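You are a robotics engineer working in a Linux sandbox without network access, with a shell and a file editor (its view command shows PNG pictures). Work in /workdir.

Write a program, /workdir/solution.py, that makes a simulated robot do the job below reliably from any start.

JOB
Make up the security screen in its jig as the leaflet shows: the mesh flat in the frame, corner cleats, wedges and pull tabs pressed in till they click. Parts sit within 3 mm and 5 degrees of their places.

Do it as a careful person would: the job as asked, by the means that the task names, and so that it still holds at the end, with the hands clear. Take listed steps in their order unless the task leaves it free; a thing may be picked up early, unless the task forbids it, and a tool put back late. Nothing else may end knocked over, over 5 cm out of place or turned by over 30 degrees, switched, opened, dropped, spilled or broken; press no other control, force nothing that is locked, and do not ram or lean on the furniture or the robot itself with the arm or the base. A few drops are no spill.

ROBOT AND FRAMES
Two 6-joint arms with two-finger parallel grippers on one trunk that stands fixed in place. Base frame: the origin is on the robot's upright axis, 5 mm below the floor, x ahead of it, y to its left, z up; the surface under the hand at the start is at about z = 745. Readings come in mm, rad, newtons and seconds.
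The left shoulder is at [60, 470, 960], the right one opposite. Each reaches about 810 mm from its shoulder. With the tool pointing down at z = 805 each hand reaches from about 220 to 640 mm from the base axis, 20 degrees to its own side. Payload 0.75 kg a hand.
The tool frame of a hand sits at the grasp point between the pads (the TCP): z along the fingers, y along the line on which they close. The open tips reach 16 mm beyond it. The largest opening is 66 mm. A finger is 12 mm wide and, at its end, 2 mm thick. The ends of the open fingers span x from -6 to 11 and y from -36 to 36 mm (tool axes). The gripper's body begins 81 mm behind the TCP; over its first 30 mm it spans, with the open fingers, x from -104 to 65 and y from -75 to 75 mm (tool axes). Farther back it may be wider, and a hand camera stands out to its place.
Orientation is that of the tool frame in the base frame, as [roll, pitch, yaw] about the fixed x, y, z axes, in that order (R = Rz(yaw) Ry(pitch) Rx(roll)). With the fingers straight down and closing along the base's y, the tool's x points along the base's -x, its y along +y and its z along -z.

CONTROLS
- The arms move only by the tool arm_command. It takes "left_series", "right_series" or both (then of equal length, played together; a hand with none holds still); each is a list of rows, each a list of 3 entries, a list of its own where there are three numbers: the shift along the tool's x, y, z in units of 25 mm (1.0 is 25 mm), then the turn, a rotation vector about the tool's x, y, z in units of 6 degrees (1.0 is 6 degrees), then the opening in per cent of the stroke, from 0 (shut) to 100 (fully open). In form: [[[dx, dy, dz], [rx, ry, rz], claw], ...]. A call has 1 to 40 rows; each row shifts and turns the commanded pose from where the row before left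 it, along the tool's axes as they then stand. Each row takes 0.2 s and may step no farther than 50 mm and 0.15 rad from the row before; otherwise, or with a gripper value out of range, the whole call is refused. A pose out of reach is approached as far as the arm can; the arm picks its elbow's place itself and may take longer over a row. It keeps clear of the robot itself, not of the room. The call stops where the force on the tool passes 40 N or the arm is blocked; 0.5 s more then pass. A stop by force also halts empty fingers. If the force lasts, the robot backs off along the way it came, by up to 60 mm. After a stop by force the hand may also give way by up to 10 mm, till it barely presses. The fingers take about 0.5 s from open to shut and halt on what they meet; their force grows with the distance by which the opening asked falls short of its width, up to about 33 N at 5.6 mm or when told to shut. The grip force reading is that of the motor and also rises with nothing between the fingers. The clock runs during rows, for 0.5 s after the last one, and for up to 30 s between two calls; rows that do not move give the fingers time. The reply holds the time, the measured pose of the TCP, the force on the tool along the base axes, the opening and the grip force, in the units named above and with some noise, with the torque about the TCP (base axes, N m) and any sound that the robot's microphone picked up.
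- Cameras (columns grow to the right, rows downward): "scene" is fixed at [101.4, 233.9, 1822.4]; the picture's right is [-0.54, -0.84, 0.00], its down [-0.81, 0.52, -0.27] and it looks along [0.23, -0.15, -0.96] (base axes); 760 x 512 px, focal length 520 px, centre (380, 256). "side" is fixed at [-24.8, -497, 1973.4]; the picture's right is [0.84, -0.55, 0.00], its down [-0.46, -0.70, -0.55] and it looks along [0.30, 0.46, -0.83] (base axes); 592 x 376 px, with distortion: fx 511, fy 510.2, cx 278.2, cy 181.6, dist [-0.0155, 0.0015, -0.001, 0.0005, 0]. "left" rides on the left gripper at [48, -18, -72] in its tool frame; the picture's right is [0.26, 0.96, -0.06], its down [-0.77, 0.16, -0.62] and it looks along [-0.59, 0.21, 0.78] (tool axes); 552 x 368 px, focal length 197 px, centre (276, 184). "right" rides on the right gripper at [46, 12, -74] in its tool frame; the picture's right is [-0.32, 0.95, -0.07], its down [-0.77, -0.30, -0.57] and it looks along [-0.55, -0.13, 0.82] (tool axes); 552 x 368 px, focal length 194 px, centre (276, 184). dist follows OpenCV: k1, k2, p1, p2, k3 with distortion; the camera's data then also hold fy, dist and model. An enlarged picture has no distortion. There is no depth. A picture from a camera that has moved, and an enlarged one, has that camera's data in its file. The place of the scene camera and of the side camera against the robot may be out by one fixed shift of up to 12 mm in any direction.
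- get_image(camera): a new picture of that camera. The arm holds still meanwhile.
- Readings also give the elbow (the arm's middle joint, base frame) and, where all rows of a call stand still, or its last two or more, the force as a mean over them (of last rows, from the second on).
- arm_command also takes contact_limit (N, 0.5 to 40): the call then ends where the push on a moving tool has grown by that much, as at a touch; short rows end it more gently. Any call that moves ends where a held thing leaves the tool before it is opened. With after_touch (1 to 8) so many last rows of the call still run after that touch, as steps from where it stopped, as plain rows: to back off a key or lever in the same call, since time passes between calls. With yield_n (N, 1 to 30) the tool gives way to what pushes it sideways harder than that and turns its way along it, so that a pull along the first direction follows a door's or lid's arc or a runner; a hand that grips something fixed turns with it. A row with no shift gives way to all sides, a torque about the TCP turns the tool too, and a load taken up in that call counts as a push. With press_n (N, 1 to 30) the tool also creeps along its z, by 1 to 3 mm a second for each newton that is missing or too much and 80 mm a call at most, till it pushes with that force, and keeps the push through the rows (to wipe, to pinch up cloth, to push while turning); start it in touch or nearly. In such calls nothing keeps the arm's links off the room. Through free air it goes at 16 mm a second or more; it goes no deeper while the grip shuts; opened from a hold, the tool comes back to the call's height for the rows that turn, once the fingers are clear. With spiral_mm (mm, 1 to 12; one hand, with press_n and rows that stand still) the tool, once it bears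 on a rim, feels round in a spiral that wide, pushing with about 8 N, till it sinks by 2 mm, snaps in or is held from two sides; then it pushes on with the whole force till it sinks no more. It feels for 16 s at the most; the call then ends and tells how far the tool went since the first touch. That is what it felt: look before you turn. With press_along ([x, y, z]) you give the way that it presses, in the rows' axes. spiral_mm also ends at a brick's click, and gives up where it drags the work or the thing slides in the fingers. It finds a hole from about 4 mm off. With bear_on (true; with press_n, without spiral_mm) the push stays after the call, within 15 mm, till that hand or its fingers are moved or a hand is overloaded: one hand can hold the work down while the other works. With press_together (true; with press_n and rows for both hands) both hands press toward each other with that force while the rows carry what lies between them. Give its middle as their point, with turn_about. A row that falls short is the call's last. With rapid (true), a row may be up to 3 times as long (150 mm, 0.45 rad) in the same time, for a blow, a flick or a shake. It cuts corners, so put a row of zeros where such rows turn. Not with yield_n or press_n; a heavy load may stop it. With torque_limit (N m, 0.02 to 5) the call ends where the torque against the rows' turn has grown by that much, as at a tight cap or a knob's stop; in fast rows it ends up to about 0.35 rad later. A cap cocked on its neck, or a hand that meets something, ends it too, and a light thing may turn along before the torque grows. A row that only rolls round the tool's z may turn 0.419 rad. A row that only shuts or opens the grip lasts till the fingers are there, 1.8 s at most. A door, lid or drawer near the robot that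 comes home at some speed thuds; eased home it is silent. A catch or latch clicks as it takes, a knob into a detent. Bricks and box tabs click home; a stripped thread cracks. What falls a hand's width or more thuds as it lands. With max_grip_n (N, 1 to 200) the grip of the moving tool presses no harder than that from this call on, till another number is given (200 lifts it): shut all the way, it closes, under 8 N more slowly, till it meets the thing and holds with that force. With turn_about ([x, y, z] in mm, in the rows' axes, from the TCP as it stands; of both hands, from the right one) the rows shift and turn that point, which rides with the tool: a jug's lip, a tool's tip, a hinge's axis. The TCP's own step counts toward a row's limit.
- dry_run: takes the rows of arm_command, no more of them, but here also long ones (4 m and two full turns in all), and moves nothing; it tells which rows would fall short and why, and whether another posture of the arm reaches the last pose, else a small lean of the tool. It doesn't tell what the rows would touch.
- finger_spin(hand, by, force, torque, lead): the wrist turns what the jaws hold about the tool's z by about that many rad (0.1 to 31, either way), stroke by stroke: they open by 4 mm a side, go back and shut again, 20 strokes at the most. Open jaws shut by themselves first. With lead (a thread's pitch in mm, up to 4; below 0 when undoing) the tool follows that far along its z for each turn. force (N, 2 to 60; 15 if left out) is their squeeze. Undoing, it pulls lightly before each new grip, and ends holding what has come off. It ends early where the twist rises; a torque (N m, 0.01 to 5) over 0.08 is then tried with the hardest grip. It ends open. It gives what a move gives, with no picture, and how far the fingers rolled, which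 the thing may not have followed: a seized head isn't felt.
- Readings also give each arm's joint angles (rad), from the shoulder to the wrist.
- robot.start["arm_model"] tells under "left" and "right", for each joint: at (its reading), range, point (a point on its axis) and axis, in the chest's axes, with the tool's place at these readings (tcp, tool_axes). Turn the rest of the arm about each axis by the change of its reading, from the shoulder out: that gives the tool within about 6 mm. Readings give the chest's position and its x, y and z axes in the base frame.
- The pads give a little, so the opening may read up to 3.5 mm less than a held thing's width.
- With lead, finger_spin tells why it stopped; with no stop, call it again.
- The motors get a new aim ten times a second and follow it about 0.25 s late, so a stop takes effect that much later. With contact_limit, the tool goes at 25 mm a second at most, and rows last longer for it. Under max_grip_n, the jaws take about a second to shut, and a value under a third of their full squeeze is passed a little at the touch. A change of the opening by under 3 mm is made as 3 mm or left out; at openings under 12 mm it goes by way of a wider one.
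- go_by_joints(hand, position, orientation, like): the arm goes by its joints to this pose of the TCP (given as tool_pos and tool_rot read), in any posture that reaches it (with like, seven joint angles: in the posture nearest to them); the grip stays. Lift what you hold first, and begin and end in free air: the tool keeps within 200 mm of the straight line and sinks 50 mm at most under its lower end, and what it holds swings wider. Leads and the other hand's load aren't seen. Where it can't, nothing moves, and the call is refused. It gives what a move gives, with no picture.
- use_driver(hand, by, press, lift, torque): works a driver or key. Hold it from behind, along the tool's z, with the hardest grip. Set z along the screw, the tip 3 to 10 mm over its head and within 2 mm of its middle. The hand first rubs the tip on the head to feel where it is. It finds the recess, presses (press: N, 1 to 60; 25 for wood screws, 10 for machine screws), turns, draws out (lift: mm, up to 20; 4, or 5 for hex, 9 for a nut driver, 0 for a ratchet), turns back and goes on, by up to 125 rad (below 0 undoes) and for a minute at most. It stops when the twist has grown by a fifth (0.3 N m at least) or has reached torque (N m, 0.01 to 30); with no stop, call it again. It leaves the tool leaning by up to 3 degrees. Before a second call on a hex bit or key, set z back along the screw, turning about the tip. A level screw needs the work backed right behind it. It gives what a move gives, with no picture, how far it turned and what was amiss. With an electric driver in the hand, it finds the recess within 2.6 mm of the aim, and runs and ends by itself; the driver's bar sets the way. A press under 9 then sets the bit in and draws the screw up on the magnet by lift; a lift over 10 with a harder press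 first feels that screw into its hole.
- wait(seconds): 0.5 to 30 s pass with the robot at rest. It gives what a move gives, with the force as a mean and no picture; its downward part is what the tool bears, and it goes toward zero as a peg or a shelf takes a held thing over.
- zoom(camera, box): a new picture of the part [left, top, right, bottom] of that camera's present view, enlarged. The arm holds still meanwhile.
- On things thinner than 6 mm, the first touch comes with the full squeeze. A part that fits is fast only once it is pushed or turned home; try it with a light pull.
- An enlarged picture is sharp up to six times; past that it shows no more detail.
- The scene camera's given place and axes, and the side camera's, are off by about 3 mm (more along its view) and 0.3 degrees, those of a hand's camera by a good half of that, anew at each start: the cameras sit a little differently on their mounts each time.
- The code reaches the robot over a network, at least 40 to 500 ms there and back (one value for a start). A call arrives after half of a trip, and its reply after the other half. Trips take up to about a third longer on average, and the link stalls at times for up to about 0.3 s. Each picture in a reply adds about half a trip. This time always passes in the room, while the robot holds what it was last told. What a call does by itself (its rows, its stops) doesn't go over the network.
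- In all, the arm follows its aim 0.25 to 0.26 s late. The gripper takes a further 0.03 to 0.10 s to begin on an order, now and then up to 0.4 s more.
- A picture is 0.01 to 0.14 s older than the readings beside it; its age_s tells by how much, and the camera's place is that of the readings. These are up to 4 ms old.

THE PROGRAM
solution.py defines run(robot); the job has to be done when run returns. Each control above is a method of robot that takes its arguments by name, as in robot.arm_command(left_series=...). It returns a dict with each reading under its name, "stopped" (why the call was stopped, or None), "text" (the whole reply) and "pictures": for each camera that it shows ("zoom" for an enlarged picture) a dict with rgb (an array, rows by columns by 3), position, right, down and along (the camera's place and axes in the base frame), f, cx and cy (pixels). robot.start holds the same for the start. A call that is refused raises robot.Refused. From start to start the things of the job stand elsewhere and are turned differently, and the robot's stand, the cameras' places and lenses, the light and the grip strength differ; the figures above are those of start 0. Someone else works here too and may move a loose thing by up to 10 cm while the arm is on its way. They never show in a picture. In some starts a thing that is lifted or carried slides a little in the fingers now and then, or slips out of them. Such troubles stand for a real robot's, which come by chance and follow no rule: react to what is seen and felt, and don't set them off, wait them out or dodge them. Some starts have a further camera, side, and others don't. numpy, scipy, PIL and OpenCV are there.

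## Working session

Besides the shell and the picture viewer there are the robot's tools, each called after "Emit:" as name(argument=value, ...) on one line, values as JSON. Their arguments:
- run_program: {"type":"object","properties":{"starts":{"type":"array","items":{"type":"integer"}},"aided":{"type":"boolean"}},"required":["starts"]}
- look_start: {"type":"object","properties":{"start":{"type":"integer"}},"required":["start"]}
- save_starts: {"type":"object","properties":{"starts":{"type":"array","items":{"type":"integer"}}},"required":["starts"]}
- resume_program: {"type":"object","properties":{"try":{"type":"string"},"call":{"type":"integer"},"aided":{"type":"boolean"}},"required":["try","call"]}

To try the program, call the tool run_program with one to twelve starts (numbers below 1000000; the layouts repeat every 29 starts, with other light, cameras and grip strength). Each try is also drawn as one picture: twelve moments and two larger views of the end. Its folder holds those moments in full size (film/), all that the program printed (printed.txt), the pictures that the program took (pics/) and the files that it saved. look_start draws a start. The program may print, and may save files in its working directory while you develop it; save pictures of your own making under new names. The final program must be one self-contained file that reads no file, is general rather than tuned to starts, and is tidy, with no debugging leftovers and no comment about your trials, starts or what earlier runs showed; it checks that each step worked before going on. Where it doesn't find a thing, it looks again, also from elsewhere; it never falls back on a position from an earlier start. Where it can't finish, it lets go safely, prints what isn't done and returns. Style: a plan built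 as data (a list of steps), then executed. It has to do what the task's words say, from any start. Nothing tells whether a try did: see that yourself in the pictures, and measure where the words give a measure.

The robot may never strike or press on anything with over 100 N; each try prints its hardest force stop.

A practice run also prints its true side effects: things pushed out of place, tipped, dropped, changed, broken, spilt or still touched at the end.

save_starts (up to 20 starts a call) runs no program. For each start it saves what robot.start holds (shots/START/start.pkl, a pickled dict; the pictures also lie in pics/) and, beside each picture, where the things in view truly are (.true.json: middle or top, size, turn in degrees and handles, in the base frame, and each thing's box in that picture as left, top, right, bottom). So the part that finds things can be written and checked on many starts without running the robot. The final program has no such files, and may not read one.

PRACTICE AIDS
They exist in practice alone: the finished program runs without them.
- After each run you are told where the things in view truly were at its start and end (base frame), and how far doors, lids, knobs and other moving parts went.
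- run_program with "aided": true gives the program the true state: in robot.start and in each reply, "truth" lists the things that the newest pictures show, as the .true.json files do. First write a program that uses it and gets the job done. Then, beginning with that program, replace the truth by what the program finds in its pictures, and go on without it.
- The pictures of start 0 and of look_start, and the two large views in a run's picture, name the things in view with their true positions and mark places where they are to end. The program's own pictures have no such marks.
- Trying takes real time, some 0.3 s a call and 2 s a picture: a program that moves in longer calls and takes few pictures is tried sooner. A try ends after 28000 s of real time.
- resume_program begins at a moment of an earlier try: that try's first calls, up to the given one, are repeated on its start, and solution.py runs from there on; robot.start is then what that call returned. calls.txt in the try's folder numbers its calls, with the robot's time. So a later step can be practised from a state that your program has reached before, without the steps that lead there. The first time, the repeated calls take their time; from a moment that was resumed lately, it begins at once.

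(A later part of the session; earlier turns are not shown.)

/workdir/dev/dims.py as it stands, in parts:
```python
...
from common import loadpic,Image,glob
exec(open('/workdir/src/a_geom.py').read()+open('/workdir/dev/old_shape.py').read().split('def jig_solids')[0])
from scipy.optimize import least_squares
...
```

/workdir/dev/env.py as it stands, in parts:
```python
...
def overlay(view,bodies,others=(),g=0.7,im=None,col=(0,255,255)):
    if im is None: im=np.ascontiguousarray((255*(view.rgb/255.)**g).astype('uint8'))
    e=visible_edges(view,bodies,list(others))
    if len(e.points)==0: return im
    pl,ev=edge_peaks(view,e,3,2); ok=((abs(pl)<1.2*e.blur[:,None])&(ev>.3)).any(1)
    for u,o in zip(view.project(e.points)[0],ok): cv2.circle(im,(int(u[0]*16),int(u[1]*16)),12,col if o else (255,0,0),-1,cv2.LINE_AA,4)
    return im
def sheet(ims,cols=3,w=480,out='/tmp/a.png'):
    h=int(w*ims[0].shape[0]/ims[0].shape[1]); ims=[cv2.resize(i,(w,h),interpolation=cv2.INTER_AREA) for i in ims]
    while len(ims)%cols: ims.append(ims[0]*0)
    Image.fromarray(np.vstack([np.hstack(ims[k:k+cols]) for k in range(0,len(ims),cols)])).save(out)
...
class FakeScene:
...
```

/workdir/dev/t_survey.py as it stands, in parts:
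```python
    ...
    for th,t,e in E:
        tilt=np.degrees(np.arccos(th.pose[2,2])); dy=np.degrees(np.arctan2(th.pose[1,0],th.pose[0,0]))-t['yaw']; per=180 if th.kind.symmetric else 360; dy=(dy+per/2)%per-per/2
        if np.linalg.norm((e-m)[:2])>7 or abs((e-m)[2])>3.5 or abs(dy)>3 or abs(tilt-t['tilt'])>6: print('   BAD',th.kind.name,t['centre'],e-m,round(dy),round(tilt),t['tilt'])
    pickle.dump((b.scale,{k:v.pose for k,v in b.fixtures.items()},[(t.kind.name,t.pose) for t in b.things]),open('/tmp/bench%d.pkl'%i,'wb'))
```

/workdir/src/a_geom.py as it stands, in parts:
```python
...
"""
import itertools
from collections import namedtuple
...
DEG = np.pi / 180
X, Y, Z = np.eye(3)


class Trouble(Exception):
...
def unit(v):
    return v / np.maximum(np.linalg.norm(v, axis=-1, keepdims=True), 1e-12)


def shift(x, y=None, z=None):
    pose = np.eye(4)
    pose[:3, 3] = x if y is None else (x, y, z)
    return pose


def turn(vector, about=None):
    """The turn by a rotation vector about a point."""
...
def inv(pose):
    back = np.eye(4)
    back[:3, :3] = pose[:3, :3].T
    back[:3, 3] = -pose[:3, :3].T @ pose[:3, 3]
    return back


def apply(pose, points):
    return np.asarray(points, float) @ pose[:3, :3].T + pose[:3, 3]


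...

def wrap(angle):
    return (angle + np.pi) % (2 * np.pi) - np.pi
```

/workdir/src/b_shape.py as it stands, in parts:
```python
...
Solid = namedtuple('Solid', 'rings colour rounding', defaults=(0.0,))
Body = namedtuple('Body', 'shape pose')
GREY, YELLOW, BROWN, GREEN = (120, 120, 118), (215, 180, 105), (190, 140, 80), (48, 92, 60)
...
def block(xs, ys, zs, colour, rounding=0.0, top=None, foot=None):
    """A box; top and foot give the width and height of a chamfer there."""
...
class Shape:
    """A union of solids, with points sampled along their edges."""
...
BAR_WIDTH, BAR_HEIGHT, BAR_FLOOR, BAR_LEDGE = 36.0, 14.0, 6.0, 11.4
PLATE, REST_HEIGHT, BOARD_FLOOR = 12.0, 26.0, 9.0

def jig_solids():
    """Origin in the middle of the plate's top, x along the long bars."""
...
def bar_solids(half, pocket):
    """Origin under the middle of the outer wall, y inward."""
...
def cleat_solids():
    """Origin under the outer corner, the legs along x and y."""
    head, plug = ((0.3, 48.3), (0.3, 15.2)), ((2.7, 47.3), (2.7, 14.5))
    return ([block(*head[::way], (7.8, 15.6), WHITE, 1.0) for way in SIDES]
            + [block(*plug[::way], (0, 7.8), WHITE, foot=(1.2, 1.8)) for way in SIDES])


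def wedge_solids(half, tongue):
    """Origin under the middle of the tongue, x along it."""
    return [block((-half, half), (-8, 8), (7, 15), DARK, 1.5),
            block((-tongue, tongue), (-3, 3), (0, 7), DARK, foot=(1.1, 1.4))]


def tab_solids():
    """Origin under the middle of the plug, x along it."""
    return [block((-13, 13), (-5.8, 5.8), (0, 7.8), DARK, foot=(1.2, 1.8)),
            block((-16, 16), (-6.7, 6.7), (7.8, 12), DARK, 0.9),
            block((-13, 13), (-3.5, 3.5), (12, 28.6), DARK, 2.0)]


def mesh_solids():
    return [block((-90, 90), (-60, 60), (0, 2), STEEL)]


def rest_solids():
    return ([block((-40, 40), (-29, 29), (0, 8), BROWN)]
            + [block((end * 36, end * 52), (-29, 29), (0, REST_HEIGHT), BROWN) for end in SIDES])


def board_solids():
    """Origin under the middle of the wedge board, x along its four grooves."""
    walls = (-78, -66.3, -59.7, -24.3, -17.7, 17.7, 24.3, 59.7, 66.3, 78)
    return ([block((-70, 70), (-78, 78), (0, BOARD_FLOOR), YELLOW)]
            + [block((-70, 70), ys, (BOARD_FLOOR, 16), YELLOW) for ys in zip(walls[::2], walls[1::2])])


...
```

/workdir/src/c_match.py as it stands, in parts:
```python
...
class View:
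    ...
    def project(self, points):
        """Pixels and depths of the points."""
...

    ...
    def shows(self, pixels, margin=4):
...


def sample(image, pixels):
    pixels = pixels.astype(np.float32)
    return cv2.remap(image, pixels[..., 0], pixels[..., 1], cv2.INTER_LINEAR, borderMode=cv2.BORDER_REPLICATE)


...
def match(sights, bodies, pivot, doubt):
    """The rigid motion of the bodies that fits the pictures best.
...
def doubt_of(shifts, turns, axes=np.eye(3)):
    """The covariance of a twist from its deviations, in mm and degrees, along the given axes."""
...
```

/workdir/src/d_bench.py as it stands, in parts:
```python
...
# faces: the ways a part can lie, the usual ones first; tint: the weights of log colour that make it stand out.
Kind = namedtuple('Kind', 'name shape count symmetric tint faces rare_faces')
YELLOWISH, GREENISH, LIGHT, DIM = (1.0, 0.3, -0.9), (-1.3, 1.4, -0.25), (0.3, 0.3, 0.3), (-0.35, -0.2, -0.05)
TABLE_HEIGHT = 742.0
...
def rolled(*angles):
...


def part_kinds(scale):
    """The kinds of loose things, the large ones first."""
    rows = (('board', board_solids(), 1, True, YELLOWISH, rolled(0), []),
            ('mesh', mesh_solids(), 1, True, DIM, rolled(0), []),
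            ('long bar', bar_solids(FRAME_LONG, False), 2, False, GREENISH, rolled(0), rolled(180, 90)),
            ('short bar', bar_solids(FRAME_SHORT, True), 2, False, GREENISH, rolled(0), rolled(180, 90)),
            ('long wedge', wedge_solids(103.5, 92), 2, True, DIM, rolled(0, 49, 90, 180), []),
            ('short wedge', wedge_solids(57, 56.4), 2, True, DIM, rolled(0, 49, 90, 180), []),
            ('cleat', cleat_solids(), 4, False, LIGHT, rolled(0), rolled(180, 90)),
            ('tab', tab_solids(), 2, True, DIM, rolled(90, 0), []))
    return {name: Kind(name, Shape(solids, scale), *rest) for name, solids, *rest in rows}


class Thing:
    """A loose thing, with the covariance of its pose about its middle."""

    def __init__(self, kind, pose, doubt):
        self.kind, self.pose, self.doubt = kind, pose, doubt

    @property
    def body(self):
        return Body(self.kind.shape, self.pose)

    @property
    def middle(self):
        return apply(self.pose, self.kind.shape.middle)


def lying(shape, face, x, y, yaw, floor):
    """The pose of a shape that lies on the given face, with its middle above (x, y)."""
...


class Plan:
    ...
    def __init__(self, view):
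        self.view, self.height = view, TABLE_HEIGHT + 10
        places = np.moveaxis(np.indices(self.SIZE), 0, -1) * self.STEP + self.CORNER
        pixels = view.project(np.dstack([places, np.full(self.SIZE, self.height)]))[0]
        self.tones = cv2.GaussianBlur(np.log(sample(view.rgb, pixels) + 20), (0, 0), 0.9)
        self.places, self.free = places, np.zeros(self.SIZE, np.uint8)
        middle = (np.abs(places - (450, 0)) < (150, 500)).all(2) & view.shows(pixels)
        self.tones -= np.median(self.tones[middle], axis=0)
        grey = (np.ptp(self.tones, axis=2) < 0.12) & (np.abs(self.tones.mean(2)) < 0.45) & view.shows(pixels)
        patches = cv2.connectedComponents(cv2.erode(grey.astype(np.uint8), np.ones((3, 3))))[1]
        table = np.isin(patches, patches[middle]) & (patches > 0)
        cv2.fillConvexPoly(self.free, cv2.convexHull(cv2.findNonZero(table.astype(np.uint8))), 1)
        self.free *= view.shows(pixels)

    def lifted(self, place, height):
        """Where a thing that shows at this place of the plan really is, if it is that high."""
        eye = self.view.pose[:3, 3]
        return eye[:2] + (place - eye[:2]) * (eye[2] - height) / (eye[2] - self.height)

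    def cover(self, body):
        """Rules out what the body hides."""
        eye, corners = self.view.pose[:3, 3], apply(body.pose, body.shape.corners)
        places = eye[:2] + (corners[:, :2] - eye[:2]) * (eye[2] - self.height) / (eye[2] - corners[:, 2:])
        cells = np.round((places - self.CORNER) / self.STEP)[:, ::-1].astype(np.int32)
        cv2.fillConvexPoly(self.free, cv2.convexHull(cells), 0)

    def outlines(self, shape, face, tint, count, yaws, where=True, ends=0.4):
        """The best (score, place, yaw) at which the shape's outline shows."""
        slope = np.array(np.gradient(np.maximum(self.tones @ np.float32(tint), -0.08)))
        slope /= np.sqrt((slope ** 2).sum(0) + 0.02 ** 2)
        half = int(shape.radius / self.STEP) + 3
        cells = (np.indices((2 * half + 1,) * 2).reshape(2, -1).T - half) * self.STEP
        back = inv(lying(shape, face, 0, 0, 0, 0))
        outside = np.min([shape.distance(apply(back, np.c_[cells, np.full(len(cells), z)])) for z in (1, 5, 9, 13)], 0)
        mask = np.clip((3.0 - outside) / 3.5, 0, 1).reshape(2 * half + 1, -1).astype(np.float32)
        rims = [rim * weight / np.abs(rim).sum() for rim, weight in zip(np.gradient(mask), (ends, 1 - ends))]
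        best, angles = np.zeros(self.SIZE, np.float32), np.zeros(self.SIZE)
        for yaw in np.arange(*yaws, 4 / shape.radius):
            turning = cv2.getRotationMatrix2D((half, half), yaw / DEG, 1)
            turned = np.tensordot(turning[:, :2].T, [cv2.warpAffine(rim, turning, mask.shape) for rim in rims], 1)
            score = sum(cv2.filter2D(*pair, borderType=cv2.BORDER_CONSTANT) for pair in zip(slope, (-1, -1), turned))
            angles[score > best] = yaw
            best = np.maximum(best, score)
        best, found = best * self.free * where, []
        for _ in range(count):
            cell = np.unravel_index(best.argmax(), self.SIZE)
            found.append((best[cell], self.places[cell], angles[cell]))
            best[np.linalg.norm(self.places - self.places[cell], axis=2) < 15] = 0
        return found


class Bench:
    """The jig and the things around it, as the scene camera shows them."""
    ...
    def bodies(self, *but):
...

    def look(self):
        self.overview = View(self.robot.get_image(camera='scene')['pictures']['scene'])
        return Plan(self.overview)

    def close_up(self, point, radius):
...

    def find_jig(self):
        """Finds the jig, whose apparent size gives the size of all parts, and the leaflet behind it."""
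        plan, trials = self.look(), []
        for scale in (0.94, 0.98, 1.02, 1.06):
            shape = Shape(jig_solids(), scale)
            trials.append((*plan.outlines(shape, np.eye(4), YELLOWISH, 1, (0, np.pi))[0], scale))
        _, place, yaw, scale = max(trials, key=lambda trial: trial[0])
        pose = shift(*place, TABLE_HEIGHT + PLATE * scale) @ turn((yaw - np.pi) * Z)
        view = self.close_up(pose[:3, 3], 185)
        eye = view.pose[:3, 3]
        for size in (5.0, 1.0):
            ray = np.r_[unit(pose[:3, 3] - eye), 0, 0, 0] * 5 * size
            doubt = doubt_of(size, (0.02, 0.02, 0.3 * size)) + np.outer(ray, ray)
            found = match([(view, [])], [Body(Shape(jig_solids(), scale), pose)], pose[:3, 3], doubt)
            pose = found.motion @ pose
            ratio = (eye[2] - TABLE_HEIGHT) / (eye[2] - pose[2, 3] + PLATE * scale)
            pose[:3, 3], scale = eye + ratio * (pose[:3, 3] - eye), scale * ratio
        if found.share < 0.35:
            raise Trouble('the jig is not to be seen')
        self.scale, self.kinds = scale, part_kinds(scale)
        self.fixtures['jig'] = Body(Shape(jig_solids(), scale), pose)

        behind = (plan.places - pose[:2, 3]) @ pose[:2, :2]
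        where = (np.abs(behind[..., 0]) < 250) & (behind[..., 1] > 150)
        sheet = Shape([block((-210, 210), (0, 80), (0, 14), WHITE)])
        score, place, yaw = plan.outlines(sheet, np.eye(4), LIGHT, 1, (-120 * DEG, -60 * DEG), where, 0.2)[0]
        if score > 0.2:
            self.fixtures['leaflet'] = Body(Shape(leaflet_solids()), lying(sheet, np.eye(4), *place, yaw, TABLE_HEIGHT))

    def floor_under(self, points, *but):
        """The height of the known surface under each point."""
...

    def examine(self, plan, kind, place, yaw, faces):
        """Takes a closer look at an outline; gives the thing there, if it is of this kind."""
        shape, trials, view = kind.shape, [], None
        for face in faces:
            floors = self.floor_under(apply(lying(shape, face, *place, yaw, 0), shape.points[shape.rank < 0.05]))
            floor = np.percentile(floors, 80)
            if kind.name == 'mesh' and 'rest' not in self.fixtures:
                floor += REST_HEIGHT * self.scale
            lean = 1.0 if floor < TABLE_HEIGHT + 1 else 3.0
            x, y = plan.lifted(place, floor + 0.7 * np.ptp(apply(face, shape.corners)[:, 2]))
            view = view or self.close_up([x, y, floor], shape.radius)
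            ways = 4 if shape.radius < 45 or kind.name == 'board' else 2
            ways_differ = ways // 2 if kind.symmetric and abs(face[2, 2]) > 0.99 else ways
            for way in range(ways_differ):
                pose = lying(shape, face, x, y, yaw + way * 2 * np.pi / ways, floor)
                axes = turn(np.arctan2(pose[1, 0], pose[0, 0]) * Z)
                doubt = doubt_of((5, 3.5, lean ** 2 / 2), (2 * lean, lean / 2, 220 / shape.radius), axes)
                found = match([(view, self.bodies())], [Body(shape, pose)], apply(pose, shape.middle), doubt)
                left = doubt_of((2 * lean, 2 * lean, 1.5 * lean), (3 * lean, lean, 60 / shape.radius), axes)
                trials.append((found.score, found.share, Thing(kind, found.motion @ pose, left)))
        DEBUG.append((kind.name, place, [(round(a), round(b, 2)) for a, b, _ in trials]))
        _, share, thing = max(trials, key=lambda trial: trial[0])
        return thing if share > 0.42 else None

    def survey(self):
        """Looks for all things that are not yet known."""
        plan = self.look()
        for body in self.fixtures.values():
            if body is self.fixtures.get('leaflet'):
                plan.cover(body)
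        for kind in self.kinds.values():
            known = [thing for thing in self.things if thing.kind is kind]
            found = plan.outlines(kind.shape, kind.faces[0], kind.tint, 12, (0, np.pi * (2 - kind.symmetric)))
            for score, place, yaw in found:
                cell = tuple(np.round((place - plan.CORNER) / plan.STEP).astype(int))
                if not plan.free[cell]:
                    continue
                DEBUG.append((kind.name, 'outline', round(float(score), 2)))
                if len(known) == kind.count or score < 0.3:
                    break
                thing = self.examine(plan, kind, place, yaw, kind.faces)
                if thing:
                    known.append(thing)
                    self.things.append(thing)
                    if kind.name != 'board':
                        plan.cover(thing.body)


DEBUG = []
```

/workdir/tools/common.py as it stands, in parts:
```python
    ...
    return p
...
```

View /tmp/a.png

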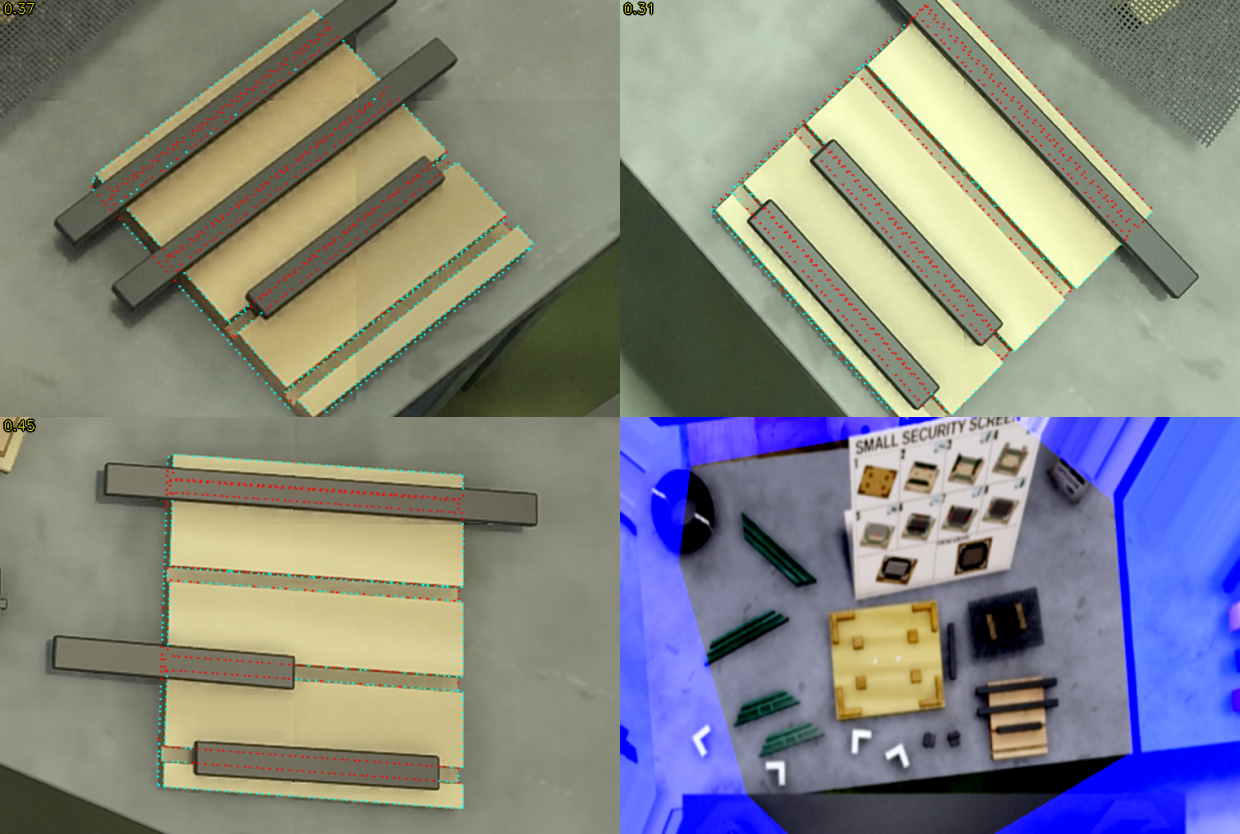

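```bash
cd /workdir && python3 - <<'E'
p='/workdir/src/d_bench.py'; s=open(p).read()
a=s.index("        self.places, self.free = places, np.zeros"); b=s.index("    def lifted")
s=s[:a]+'''        middle = (np.abs(places - (450, 0)) < (150, 500)).all(2) & view.shows(pixels)
        self.tones -= np.median(self.tones[middle], axis=0)
        in_reach = np.min([np.linalg.norm(places - point[:2], axis=2) for point in SHOULDERS.values()], 0) < 780
        self.places, self.free = places, (view.shows(pixels) & in_reach).astype(np.uint8)

'''+s[b:]
a=s.index("    def examine"); b=s.index("    def survey")
s=s[:a]+'''    def support(self, kind, face, place, yaw):
        """The height of what a thing at this place would lie on, and whether it would lie level."""
        shape = kind.shape
        if kind.name == 'mesh' and 'rest' not in self.fixtures:
            return TABLE_HEIGHT + REST_HEIGHT, True
        floors = self.floor_under(apply(lying(shape, face, *place, yaw, 0), shape.points[shape.rank < 0.1]))
        low, floor = np.percentile(floors, (20, 75))
        for board in self.of_kind('board'):
            parallel = abs(np.cos(yaw) * board.pose[0, 1] + np.sin(yaw) * board.pose[1, 1]) < 0.06
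            on_it = np.abs(apply(inv(board.pose), np.r_[place, 0])[:2]).max() < 80 * self.scale
            if 'wedge' in kind.name and parallel and on_it and face[2, 2] > 0.99:
                return TABLE_HEIGHT + BOARD_FLOOR * self.scale, True
        return floor, floor - low < 1

    def examine(self, plan, kind, place, yaw, faces):
        """Takes a closer look at an outline; gives the share of edges that fit, and the thing."""
        shape, trials, view = kind.shape, [], None
        for face in faces:
            floor, level = self.support(kind, face, place, yaw)
            lean = 1.0 if level else 4.0
            x, y = plan.lifted(place, floor + 0.7 * np.ptp(apply(face, shape.corners)[:, 2]))
            view = view or self.close_up([x, y, floor], shape.radius)
            ways = 4 if shape.radius < 45 or kind.name == 'board' else 2
            for way in range(ways // 2 if kind.symmetric and abs(face[2, 2]) > 0.99 else ways):
                pose = lying(shape, face, x, y, yaw + way * 2 * np.pi / ways, floor)
                axes = turn(heading(pose) * Z)
                roll = 4.0 if kind.name == 'tab' else 0.5 * lean ** 2
                doubt = doubt_of((5, 3.5, 0.2 * lean ** 2), (roll, 0.1 * lean ** 2, 220 / shape.radius), axes)
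                found = match([(view, self.bodies())], [Body(shape, pose)], apply(pose, shape.middle), doubt)
                left = doubt_of((1.5 * lean, 1.5 * lean, lean), (2 * roll + 2, lean, 50 / shape.radius), axes)
                usual = 0.15 * found.count * (face is kind.faces[0])
                trials.append((found.score + usual, found.share, Thing(kind, found.motion @ pose, left)))
        DEBUG.append((kind.name, place, [(round(a), round(b, 2)) for a, b, _ in trials]))
        return max(trials, key=lambda trial: trial[0])[1:]

'''+s[b:]
s=s.replace('''                thing = self.examine(plan, kind, place, yaw, kind.faces)
                if thing:
''','''                share, thing = self.examine(plan, kind, place, yaw, kind.faces)
                thing.marks = (score, share)
                if share > (0.2 if kind.name in ('board', 'mesh') else 0.45):
''')
s=s.replace('''    def look(self):''','''    def of_kind(self, name):
        return [thing for thing in self.things if thing.kind.name == name]

    def look(self):''')
open(p,'w').write(s)
p='/workdir/src/a_geom.py'; s=open(p).read()
s=s.replace("X, Y, Z = np.eye(3)\n","X, Y, Z = np.eye(3)\nSHOULDERS = {'left': np.array([60.0, 470.0, 960.0]), 'right': np.array([60.0, -470.0, 960.0])}\n")
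s=s.replace("def wrap(","def heading(pose):\n    return np.arctan2(pose[1, 0], pose[0, 0])\n\n\ndef wrap(")
open(p,'w').write(s)
p='/workdir/dev/t_survey.py'; s=open(p).read()
s=s.replace("-t['yaw'];","-t['yaw']-90*(th.kind.name=='cleat');").replace("round(tilt),t['tilt'])","round(tilt),t['tilt'],np.array(th.marks))")
s=s.replace("    pickle.dump","    print('   ',' '.join('%s:%d/%d'%(th.kind.name.split()[-1][:2],100*th.marks[0],100*th.marks[1]) for th in b.things))\n    pickle.dump")
open(p,'w').write(s)
E
python3 dev/t_survey.py q 0 1 3 4 5 7 > /tmp/o1 2>&1 & python3 dev/t_survey.py q 8 9 10 11 12 14 > /tmp/o2 2>&1; wait; cat /tmp/o1 /tmp/o2 | sed 's/ leaf.*//'
```

```text
start 0 scale 0.998 true 1.000 t 7.7 21.3 n 16 zooms 17
   BAD board [335.0, -233.0, 753.0] [7.1  1.09 0.06] 0 1 0 [0.85 0.34]
   BAD mesh [523.0, -199.0, 772.0] [-7.12  0.74  0.  ] 0 0 0 [0.87 0.41]
   BAD long wedge [398.0, -228.0, 761.0] [0.48 3.93 6.36] 1 20 0 [0.82 0.8 ]
   BAD long wedge [356.0, -231.0, 761.0] [-1.05  8.01 12.99] 0 93 0 [0.79 0.67]
   BAD short wedge [314.0, -235.0, 761.0] [1.02 2.05 7.74] 0 90 0 [0.76 0.72]
    bo:84/34 me:87/41 ba:80/83 ba:80/77 ba:80/81 ba:78/71 we:81/79 we:78/66 we:81/75 we:75/71 cl:90/87 cl:88/81 cl:86/77 cl:86/83 ta:72/71 ta:71/75
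start 1 scale 0.944 true 0.946 t 8.3 20.0 n 16 zooms 17
   BAD mesh [599.0, -198.0, 770.0] [-7.5   5.49 -1.97] 0 1 0 [0.8  0.48]
    bo:84/49 me:79/47 ba:81/85 ba:80/84 ba:78/75 ba:78/72 we:80/86 we:79/85 we:82/81 we:80/90 cl:83/88 cl:81/88 cl:76/80 cl:73/89 ta:73/66 ta:72/82
start 3 scale 0.960 true 0.954 t 8.7 23.3 n 16 zooms 19
   BAD long wedge [333.0, -272.0, 765.0] [-0.23  0.54  6.86] 0 30 0 [0.83 0.84]
   BAD short wedge [294.0, -263.0, 765.0] [ 0.36 -1.46  3.37] 1 28 0 [0.72 0.88]
    bo:84/40 me:87/41 ba:80/85 ba:80/88 ba:81/79 ba:79/80 we:88/86 we:83/84 we:81/73 we:71/88 cl:79/91 cl:77/80 cl:74/77 cl:74/78 ta:79/73 ta:77/69
start 4 scale 0.977 true 0.979 t 8.3 25.1 n 16 zooms 20
   BAD mesh [614.0, -211.0, 764.0] [-10.95   5.87   0.09] 0 0 0 [0.84 0.45]
    bo:83/34 me:83/45 ba:80/86 ba:78/85 ba:80/83 ba:77/82 we:84/88 we:82/84 we:81/60 we:66/78 cl:76/82 cl:72/84 cl:71/87 cl:65/79 ta:79/77 ta:75/74
start 5 scale 0.978 true 0.979 t 8.4 21.1 n 16 zooms 17
   BAD mesh [586.0, -474.0, 766.0] [ 5.29 15.2  -0.24] 0 0 0 [0.75 0.36]
   BAD long wedge [367.0, -442.0, 755.0] [ -48.67 -301.57   -8.74] -83 0 0 [0.77 0.68]
   BAD long wedge [407.0, -451.0, 755.0] [ 147.66 -317.05   -8.73] -83 0 0 [0.75 0.72]
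    bo:89/45 me:74/35 ba:78/73 ba:77/70 ba:72/49 ba:70/65 we:77/68 we:74/72 we:85/69 we:84/79 cl:90/85 cl:88/79 cl:87/79 cl:85/74 ta:77/66 ta:77/64
start 7 scale 1.066 true 1.071 t 8.5 23.5 n 16 zooms 17
   BAD mesh [599.0, -322.0, 769.0] [-11.53   2.88  -1.49] 0 1 0 [0.78 0.48]
    bo:86/44 me:78/47 ba:78/88 ba:78/88 ba:77/82 ba:77/88 we:81/79 we:81/80 we:81/58 we:76/59 cl:79/80 cl:74/83 cl:73/83 cl:73/84 ta:73/72 ta:64/77
start 8 scale 1.049 true 1.054 t 7.8 22.6 n 16 zooms 17
   BAD mesh [670.0, -276.0, 763.0] [-15.14   7.71  -0.24] 0 0 0 [0.71 0.5 ]
   BAD long wedge [525.0, -280.0, 753.0] [-2.74  5.96  8.45] 0 28 0 [0.81 0.85]
   BAD long wedge [481.0, -282.0, 753.0] [-2.45  6.3   7.72] 0 27 0 [0.77 0.83]
   BAD short wedge [334.0, -238.0, 744.0] [ 446.6  -319.71   -0.32] 84 0 0 [0.66 0.76]
   BAD tab [322.0, -120.0, 743.0] [-72.   842.89  -0.14] 69 77 90 [0.56 0.46]
    bo:85/45 me:70/49 ba:79/86 ba:76/79 ba:72/67 ba:70/67 we:80/84 we:76/83 we:68/62 we:66/76 cl:81/85 cl:80/81 cl:79/82 cl:77/87 ta:60/72 ta:56/45
start 9 scale 1.074 true 1.079 t 8.4 23.9 n 16 zooms 17
   BAD mesh [558.0, -196.0, 761.0] [-6.72  4.51  1.72] 1 1 0 [0.79 0.52]
   BAD short wedge [360.0, -247.0, 754.0] [3.56 4.69 2.39] 1 13 0 [0.78 0.87]
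   BAD short wedge [315.0, -251.0, 754.0] [ 2.42  8.1  11.46] 1 89 0 [0.7 0.7]
    bo:87/35 me:78/51 ba:76/89 ba:76/90 ba:78/86 ba:77/85 we:85/79 we:80/73 we:78/86 we:69/69 cl:69/82 cl:69/85 cl:66/82 cl:63/87 ta:77/71 ta:66/66
start 10 scale 0.978 true 0.983 t 8.9 22.6 n 16 zooms 18
   BAD mesh [579.0, -419.0, 772.0] [-4.53  6.54 -0.94] 0 0 0 [0.76 0.42]
   BAD long wedge [431.0, -454.0, 760.0] [ -60.03 -279.8    -8.52] -87 0 0 [0.69 0.46]
    bo:86/52 me:76/41 ba:79/66 ba:78/74 ba:78/77 ba:76/48 we:76/87 we:69/46 we:76/72 we:75/77 cl:86/88 cl:84/79 cl:83/86 cl:82/83 ta:78/75 ta:68/75
start 11 scale 1.020 true 1.025 t 8.7 24.8 n 16 zooms 19
   BAD mesh [583.0, -217.0, 764.0] [-10.24   5.81  -1.99] 0 1 0 [0.76 0.48]
   BAD long wedge [421.0, -258.0, 752.0] [  78.85 -353.04   -8.74] 88 90 0 [0.66 0.54]
   BAD short wedge [379.0, -264.0, 752.0] [  -8.24 -350.11   -8.76] 89 90 0 [0.67 0.57]
   BAD short wedge [379.0, -264.0, 752.0] [ 220.27 -332.76    7.6 ] 89 7 0 [0.62 0.69]
    bo:87/42 me:76/47 ba:82/75 ba:82/79 ba:81/85 ba:81/85 we:67/77 we:66/54 we:66/56 we:61/68 cl:87/78 cl:87/78 cl:87/83 cl:86/83 ta:74/70 ta:71/69
start 12 scale 1.031 true 1.042 t 8.6 25.2 n 16 zooms 19
   BAD board [392.0, -320.0, 743.0] [-0.67  7.83  0.31] 0 0 0 [0.92 0.48]
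   BAD mesh [596.0, -310.0, 764.0] [-7.68  6.68 -2.01] 0 0 0 [0.87 0.48]
   BAD long wedge [452.0, -293.0, 752.0] [  -7.9  -330.67   -8.75] 72 91 0 [0.67 0.56]
   BAD short wedge [331.0, -346.0, 752.0] [ 339.85 -255.57   -8.75] 72 90 0 [0.65 0.48]
   BAD short wedge [331.0, -346.0, 752.0] [ 259.89 -254.2     9.74] 72 93 0 [0.63 0.72]
    bo:91/47 me:87/47 ba:81/67 ba:80/81 ba:79/80 ba:79/84 we:88/78 we:66/55 we:65/47 we:62/71 cl:85/88 cl:85/87 cl:83/84 cl:81/87 ta:71/70 ta:63/71
start 14 scale 1.041 true 1.050 t 8.6 24.0 n 16 zooms 17
    bo:89/48 me:91/51 ba:81/79 ba:79/82 ba:78/80 ba:76/76 we:87/80 we:85/76 we:82/71 we:82/67 cl:81/78 cl:79/75 cl:78/76 cl:78/76 ta:75/70 ta:69/67
```

```bash
cd /workdir && python3 - <<'E'
p='/workdir/src/d_bench.py'; s=open(p).read()
a=s.index("    def outlines"); b=s.index("        best, found = best * self.free")
s=s[:a]+'''    def outlines(self, corners, tint, count, yaws, where=True):
        """The best (score, place, yaw) at which a line through the corners shows, with the tint to its left."""
        slope = np.array(np.gradient(np.maximum(self.tones @ np.float32(tint), -0.08)))
        slope /= np.sqrt((slope ** 2).sum(0) + 0.02 ** 2)
        radius = np.linalg.norm(corners, axis=1).max()
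        rim = int(radius / self.STEP) + 3
        slope = np.pad(slope, ((0, 0), (rim, rim), (rim, rim)))
        best, angles = np.zeros(self.SIZE, np.float32), np.zeros(self.SIZE)
        for yaw in np.arange(*yaws, 3.5 / radius):
            turned, sides = np.asarray(corners) @ turn(yaw * Z)[:2, :2].T, []
            for a, b in zip(turned, turned[1:]):
                inward = np.float32(unit(b - a)[::-1] * (-1, 1))
                field = inward[0] * slope[0] + inward[1] * slope[1]
                points = np.linspace(a, b, 4 + int(np.linalg.norm(b - a) / 22))[1:-1] - inward
                cells = np.round(points / self.STEP).astype(int) + rim
                sides.append(sum(field[i:i + self.SIZE[0], j:j + self.SIZE[1]] for i, j in cells) / len(cells))
            score = 0.6 * sum(sides) / len(sides) + 0.4 * np.minimum.reduce(sides)
            angles[score > best] = yaw
            best = np.maximum(best, score)
'''+s[b:]
a=s.index("def part_kinds"); b=s.index("class Thing")
s=s[:a]+'''def trapezium(length, width, mitre=0.0):
    x, y = length / 2, width / 2
    return np.array([(-x, -y), (x, -y), (x - mitre, y), (mitre - x, y), (-x, -y)])


def part_kinds(scale):
    """The kinds of loose things, the large ones first."""
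    angle = np.array([(-24, -24), (24, -24), (24, -9), (-9, -9), (-9, 24), (-24, 24), (-24, -24)])
    flat, toppled, anyhow = (rolled(0), []), (rolled(0), rolled(180, 90)), (rolled(0, 49, 90, 180), [])
    rows = (('board', board_solids(), trapezium(140, 156), 1, True, YELLOWISH, *flat),
            ('mesh', mesh_solids(), trapezium(178, 118), 1, True, DIM, *flat),
            ('long bar', bar_solids(FRAME_LONG, False), trapezium(239, 36, 36), 2, False, GREENISH, *toppled),
            ('short bar', bar_solids(FRAME_SHORT, True), trapezium(179, 36, 36), 2, False, GREENISH, *toppled),
            ('long wedge', wedge_solids(103.5, 92), trapezium(207, 16), 2, True, DIM, *anyhow),
            ('short wedge', wedge_solids(57, 56.4), trapezium(114, 16), 2, True, DIM, *anyhow),
            ('cleat', cleat_solids(), angle, 4, False, LIGHT, *toppled),
            ('tab', tab_solids(), trapezium(28, 28), 2, True, DIM, rolled(90, 0), []))
    return {name: Kind(name, Shape(solids, scale), outline * scale, *rest) for name, solids, outline, *rest in rows}


'''+s[b:]
s=s.replace("'name shape count","'name shape outline count")
s=s.replace('''            shape = Shape(jig_solids(), scale)
            trials.append((*plan.outlines(shape, np.eye(4), YELLOWISH, 1, (0, np.pi))[0], scale))''','''            trials.append((*plan.outlines(trapezium(280, 220) * scale, YELLOWISH, 1, (0, np.pi))[0], scale))''')
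s=s.replace('''        sheet = Shape([block((-210, 210), (0, 80), (0, 14), WHITE)])
        score, place, yaw = plan.outlines(sheet, np.eye(4), LIGHT, 1, (-120 * DEG, -60 * DEG), where, 0.2)[0]
''','''        lower_edge = [(x, 0) for x in (-215, -100, 0, 100, 215)]
        score, place, yaw = plan.outlines(lower_edge, LIGHT, 1, (-120 * DEG, -60 * DEG), where)[0]
''').replace("(behind[..., 1] > 150)","(behind[..., 1] > 110) & (behind[..., 1] < 330)").replace("lying(sheet, np.eye(4), *place, yaw, TABLE_HEIGHT)","shift(*place, TABLE_HEIGHT) @ turn(yaw * Z)")
s=s.replace("plan.outlines(kind.shape, kind.faces[0], kind.tint, 12,","plan.outlines(kind.outline, kind.tint, 12,")
s=s.replace('''        DEBUG.append((kind.name, place, [''','''            if level and floor > TABLE_HEIGHT + 1 and trials[0][1] > 0.6:
                break
        DEBUG.append((kind.name, place, [''')
open(p,'w').write(s)
E
cat > /tmp/t.py <<'E'
exec(open('/workdir/dev/env.py').read())
ims=[]
for i in (4,5,7,8):
    r=FakeScene(i); b=Bench(r); p=b.look(); s,_,T=pickle.load(open('/tmp/bench%d.pkl'%i,'rb')); K=part_kinds(s)['mesh']; pose=dict(T)['mesh']
    v=b.close_up(pose[:3,3],K.shape.radius)
    ims.append(overlay(v,[Body(K.shape,pose)]))
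sheet(ims,2,560)
E
python3 /tmp/t.py
```

```text
(no output)
```

View /tmp/a.png

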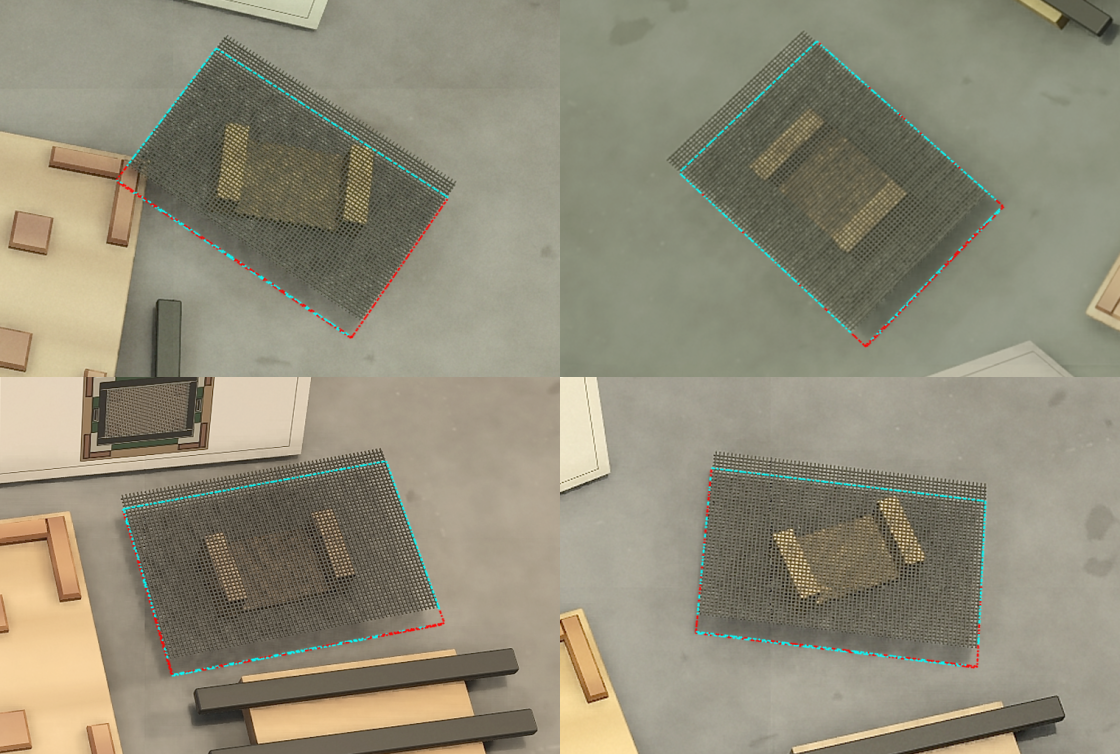

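```bash
cd /workdir && python3 - <<'E'
p='/workdir/src/c_match.py'; s=open(p).read()
s=s.replace('''

def sample(image''','''
    def woven(self, point):
        """A copy in which wire mesh near the point shows as a plain dark sheet, unlike its shadow."""
        size = int(WIRE_PITCH * self.focal / self.project(point)[1] / 2) * 2 + 3
        tone = np.log(self.smooth.mean(2) + 20)
        wires, gaps = (cv2.morphologyEx(tone, way, np.ones((size, size))) for way in (cv2.MORPH_OPEN, cv2.MORPH_CLOSE))
        weave = (gaps - wires) ** 2
        view = copy.copy(self)
        view.smooth = np.dstack([130 - 80 * weave / (weave + (0.04 + 2 * np.sqrt(np.percentile(weave, 25))) ** 2)] * 3)
        return view


def sample(image''')
open(p,'w').write(s)
p='/workdir/src/a_geom.py'; s=open(p).read()
s=s.replace("import itertools","import copy\nimport itertools"); open(p,'w').write(s)
p='/workdir/src/b_shape.py'; s=open(p).read()
s=s.replace("PLATE, REST_HEIGHT, BOARD_FLOOR = 12.0, 26.0, 9.0","PLATE, REST_HEIGHT, BOARD_FLOOR, WIRE_PITCH = 12.0, 26.5, 9.0, 3.0"); open(p,'w').write(s)
p='/workdir/src/d_bench.py'; s=open(p).read()
s=s.replace('''            view = view or self.close_up([x, y, floor], shape.radius)
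''','''            if not view:
                view = self.close_up([x, y, floor], shape.radius)
                view = view.woven([x, y, floor]) if kind.name == 'mesh' else view
''').replace("doubt = doubt_of((5, 3.5, 0.2 * lean ** 2),","slack = 9.0 if kind.name in ('mesh', 'board') else 4.0\n                doubt = doubt_of((slack, slack, 0.2 * lean ** 2),")
open(p,'w').write(s)
E
python3 dev/t_survey.py q 0 1 3 4 5 7 > /tmp/o1 2>&1 & python3 dev/t_survey.py q 8 9 10 11 12 14 > /tmp/o2 2>&1; wait; cat /tmp/o1 /tmp/o2
```

```text
start 0 scale 0.998 true 1.000 t 3.2 11.2 n 16 zooms 17 leaf [607.5  -7.5]
   BAD board [335.0, -233.0, 753.0] [-8.18 -0.08  0.  ] 0 0 0 [0.82 0.3 ]
    bo:82/30 me:89/57 ba:98/76 ba:97/83 ba:97/81 ba:95/71 we:88/75 we:85/73 we:91/75 we:83/69 cl:98/87 cl:98/81 cl:98/83 cl:98/77 ta:91/75 ta:91/71
start 1 scale 0.944 true 0.946 t 3.4 10.5 n 16 zooms 17 leaf [750.  107.5]
    bo:83/49 me:79/64 ba:97/84 ba:96/85 ba:98/72 ba:96/75 we:93/85 we:93/86 we:95/81 we:93/90 cl:98/88 cl:97/88 cl:96/80 cl:95/89 ta:93/78 ta:91/72
start 3 scale 0.960 true 0.954 t 3.1 12.6 n 16 zooms 19 leaf [647.5 -15. ]
   BAD board [314.0, -267.0, 757.0] [-7.75  0.14 -0.03] 0 0 0 [0.84 0.39]
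   BAD short wedge [294.0, -263.0, 765.0] [-2.25  0.28  6.92] 0 0 0 [0.7  0.72]
    bo:84/38 me:90/66 ba:99/85 ba:97/88 ba:98/80 ba:98/79 we:93/86 we:88/81 we:94/73 we:70/72 cl:98/78 cl:97/80 cl:97/91 cl:97/77 ta:94/73 ta:94/69
start 4 scale 0.977 true 0.979 t 3.0 10.9 n 16 zooms 17 leaf [737.5 -85. ]
    bo:85/34 me:82/54 ba:98/85 ba:96/86 ba:97/83 ba:97/83 we:92/88 we:92/84 we:90/59 we:79/78 cl:98/84 cl:96/79 cl:95/82 cl:85/87 ta:96/77 ta:95/74
start 5 scale 0.978 true 0.979 t 3.0 11.2 n 16 zooms 17 leaf [ 697.5 -115. ]
    bo:84/46 me:73/61 ba:97/70 ba:95/73 ba:90/65 ba:90/49 we:91/79 we:84/77 we:94/79 we:94/69 cl:99/79 cl:98/85 cl:98/79 cl:98/74 ta:94/63 ta:92/67
start 7 scale 1.066 true 1.071 t 3.2 12.7 n 16 zooms 17 leaf [ 690.  -162.5]
    bo:80/44 me:79/63 ba:95/87 ba:95/88 ba:97/88 ba:97/82 we:91/78 we:89/80 we:93/58 we:88/58 cl:96/80 cl:95/84 cl:93/84 cl:93/83 ta:93/70 ta:77/77
start 8 scale 1.049 true 1.054 t 3.1 15.7 n 16 zooms 20 leaf [720.  65.]
    bo:83/45 me:68/67 ba:95/86 ba:93/80 ba:91/67 ba:91/67 we:91/78 we:87/76 we:92/62 we:83/82 cl:98/81 cl:97/85 cl:96/87 cl:96/82 ta:78/73 ta:63/69
start 9 scale 1.074 true 1.079 t 3.0 11.0 n 16 zooms 17 leaf [745.  157.5]
   BAD board [382.0, -245.0, 745.0] [ 9.69  5.17 -0.71] 1 1 0 [0.9  0.32]
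    bo:90/32 me:81/54 ba:98/89 ba:97/90 ba:99/86 ba:98/85 we:97/79 we:91/71 we:88/70 we:87/68 cl:93/82 cl:91/87 cl:89/82 cl:84/85 ta:95/72 ta:89/67
start 10 scale 0.978 true 0.983 t 2.9 11.8 n 16 zooms 17 leaf [697.5 -62.5]
    bo:84/52 me:77/65 ba:98/65 ba:97/74 ba:97/77 ba:96/48 we:89/87 we:83/82 we:88/77 we:85/71 cl:98/83 cl:98/79 cl:98/86 cl:97/88 ta:95/76 ta:93/76
start 11 scale 1.020 true 1.025 t 2.8 12.3 n 16 zooms 18 leaf [737.5  85. ]
   BAD short wedge [379.0, -264.0, 752.0] [  -4.56 -350.76   -8.72] 89 90 0 [0.63 0.55]
    bo:88/32 me:74/57 ba:98/79 ba:98/74 ba:98/85 ba:97/85 we:73/77 we:71/75 we:75/75 we:63/55 cl:98/79 cl:98/83 cl:98/78 cl:97/83 ta:94/70 ta:93/69
start 12 scale 1.031 true 1.042 t 3.0 10.7 n 16 zooms 17 leaf [702.5  30. ]
    bo:91/47 me:88/71 ba:98/67 ba:97/81 ba:97/80 ba:97/84 we:94/78 we:91/80 we:90/86 we:82/81 cl:98/88 cl:98/87 cl:98/84 cl:96/87 ta:93/71 ta:86/71
start 14 scale 1.041 true 1.050 t 2.8 13.3 n 16 zooms 18 leaf [650. -95.]
   BAD short wedge [279.0, -394.0, 752.0] [-0.53  6.13  6.89] 0 3 0 [0.83 0.87]
    bo:88/48 me:91/73 ba:97/82 ba:97/79 ba:96/80 ba:95/76 we:95/80 we:88/76 we:91/67 we:82/87 cl:97/78 cl:96/76 cl:95/75 cl:92/76 ta:93/66 ta:90/69
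```

```bash
cd /workdir && python3 - <<'E'
p='/workdir/src/d_bench.py'; s=open(p).read()
a=s.index("    def survey")
s=s[:a]+'''    def find(self, plan, kind, before):
        """Adds the things of this kind that the plan shows; those known from before need no closer look."""
        doubtful = []
        for thing in self.of_kind(kind.name):
            plan.cover(thing.body)
        wanted = kind.count - len(self.of_kind(kind.name))
        yaws = (0, np.pi * (2 - kind.symmetric))
        for score, place, yaw in plan.outlines(kind.outline, kind.tint, 14, yaws) if wanted else []:
            if not wanted or score < 0.4 or not plan.is_free(place):
                continue
            same = [thing for thing in before if thing.kind is kind and plan.shows_at(thing, place, yaw)]
            share, thing = (1, same[0]) if same else self.examine(plan, kind, place, yaw, kind.faces)
            if share < 0.45 and score > 0.7 and kind.rare_faces:
                share, thing = self.examine(plan, kind, place, yaw, kind.faces + kind.rare_faces)
            thing.marks = (score, share)
            if score + share > (1.0 if kind.name == 'board' else 1.3):
                self.things.append(thing)
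                wanted -= 1
                if kind.name != 'board':
                    plan.cover(thing.body)
            elif score + share > 1.0:
                doubtful.append((score + share, place, thing))
        for _, place, thing in sorted(doubtful, key=lambda row: -row[0]):
            if wanted and plan.is_free(place):
                self.things.append(thing)
                plan.cover(thing.body)
                wanted -= 1

    def survey(self):
        """Finds all loose things anew."""
        plan, before = self.look(), [thing for thing in self.things if not thing.seat]
        self.things = [thing for thing in self.things if thing.seat]
        if 'leaflet' in self.fixtures:
            plan.cover(self.fixtures['leaflet'])
        for kind in self.kinds.values():
            self.find(plan, kind, before)
        for board in set(self.of_kind('board')) - set(before):
            self.things.remove(board)
            self.things.append(self.examine(plan, board.kind, board.middle[:2], heading(board.pose), rolled(0))[1])
            self.things[-1].marks = board.marks
        for mesh in self.of_kind('mesh'):
            under = shift(*mesh.middle[:2], TABLE_HEIGHT) @ turn(heading(mesh.pose) * Z)
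            self.fixtures.setdefault('rest', Body(Shape(rest_solids()), under))


DEBUG = []
'''
s=s.replace('''    def cover(self, body):''','''    def is_free(self, place):
        return self.free[tuple(np.round((place - self.CORNER) / self.STEP).astype(int))]

    def shows_at(self, thing, place, yaw):
        """Whether an outline lies where the thing is known to be."""
        ways = 4 if thing.kind.name in ('tab', 'board') else 1 + thing.kind.symmetric
        swing = abs(wrap(ways * (heading(thing.pose) - yaw))) / ways * thing.kind.shape.radius
        gap = np.linalg.norm(self.lifted(place, thing.middle[2]) - thing.middle[:2])
        return max(gap, swing) < (15 if thing.kind.name in ('mesh', 'board') else 6)

    def cover(self, body):''')
s=s.replace("        self.kind, self.pose, self.doubt = kind, pose, doubt\n","        self.kind, self.pose, self.doubt, self.seat = kind, pose, doubt, None\n")
s=s.replace("parallel = abs(np.cos(yaw) * board.pose[0, 1] + np.sin(yaw) * board.pose[1, 1]) < 0.06","parallel = abs(wrap(4 * (yaw - heading(board.pose)))) < 4 * 8 * DEG")
open(p,'w').write(s)
p='/workdir/src/b_shape.py'; s=open(p).read()
a=s.index("def rest_solids"); b=s.index("def board_solids")
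s=s[:a]+'''def rest_solids():
    """The room that the rest takes up under the mesh, however it is turned."""
    ring = [(62, -26), (62, 26), (38, 50), (-38, 50), (-62, 26), (-62, -26), (-38, -50), (38, -50)]
    return [Solid([[(x, y, z) for x, y in ring] for z in (0, REST_HEIGHT - 3)], BROWN)]


'''+s[b:]
open(p,'w').write(s)
E
python3 dev/t_survey.py q 0 1 3 4 5 7 > /tmp/o1 2>&1 & python3 dev/t_survey.py q 8 9 10 11 12 14 > /tmp/o2 2>&1; wait; cat /tmp/o1 /tmp/o2 | grep -v 'bo:' | sed 's/ leaf.*//'; mkdir -p dev/bench; cp /tmp/bench*.pkl dev/bench/
```

```text
start 0 scale 0.998 true 1.000 t 2.8 10.9 n 16 zooms 18
   BAD board [335.0, -233.0, 753.0] [-13.37   9.1   22.79] 0 4 0 [0.82 0.3 ]
start 1 scale 0.944 true 0.946 t 2.8 10.5 n 16 zooms 18
   BAD board [409.0, -286.0, 748.0] [-0.7  11.2  30.93] 0 3 0 [0.83 0.49]
start 3 scale 0.960 true 0.954 t 2.8 12.7 n 16 zooms 20
   BAD board [314.0, -267.0, 757.0] [-13.38   2.58  19.92] 0 11 0 [0.84 0.39]
start 4 scale 0.977 true 0.979 t 2.8 10.8 n 16 zooms 18
start 5 scale 0.978 true 0.979 t 2.7 11.6 n 16 zooms 18
   BAD board [347.0, -438.0, 747.0] [ 5.1   9.11 23.17] 0 12 0 [0.84 0.46]
start 7 scale 1.066 true 1.071 t 2.8 11.6 n 16 zooms 18
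   BAD board [429.0, -347.0, 749.0] [-7.56 11.35 27.03] -1 5 0 [0.8  0.44]
start 8 scale 1.049 true 1.054 t 3.0 14.7 n 16 zooms 21
   BAD board [458.0, -283.0, 744.0] [-12.79  12.77  22.62] 0 10 0 [0.83 0.45]
start 9 scale 1.074 true 1.079 t 2.8 11.3 n 16 zooms 18
start 10 scale 0.978 true 0.983 t 2.6 11.3 n 16 zooms 18
   BAD board [411.0, -445.0, 752.0] [-0.5   3.55  8.59] 0 2 0 [0.84 0.53]
start 11 scale 1.020 true 1.025 t 2.7 24.3 n 16 zooms 30
   BAD short wedge [379.0, -264.0, 752.0] [  -4.56 -350.76   -8.77] 89 90 0 [0.63 0.55]
   BAD board [400.0, -263.0, 744.0] [-2.4   6.48 29.73] 0 6 0 [0.88 0.32]
start 12 scale 1.031 true 1.042 t 2.7 10.6 n 16 zooms 18
   BAD board [392.0, -320.0, 743.0] [-3.17  7.15 16.77] 0 7 0 [0.91 0.47]
start 14 scale 1.041 true 1.050 t 2.6 12.3 n 16 zooms 19
```

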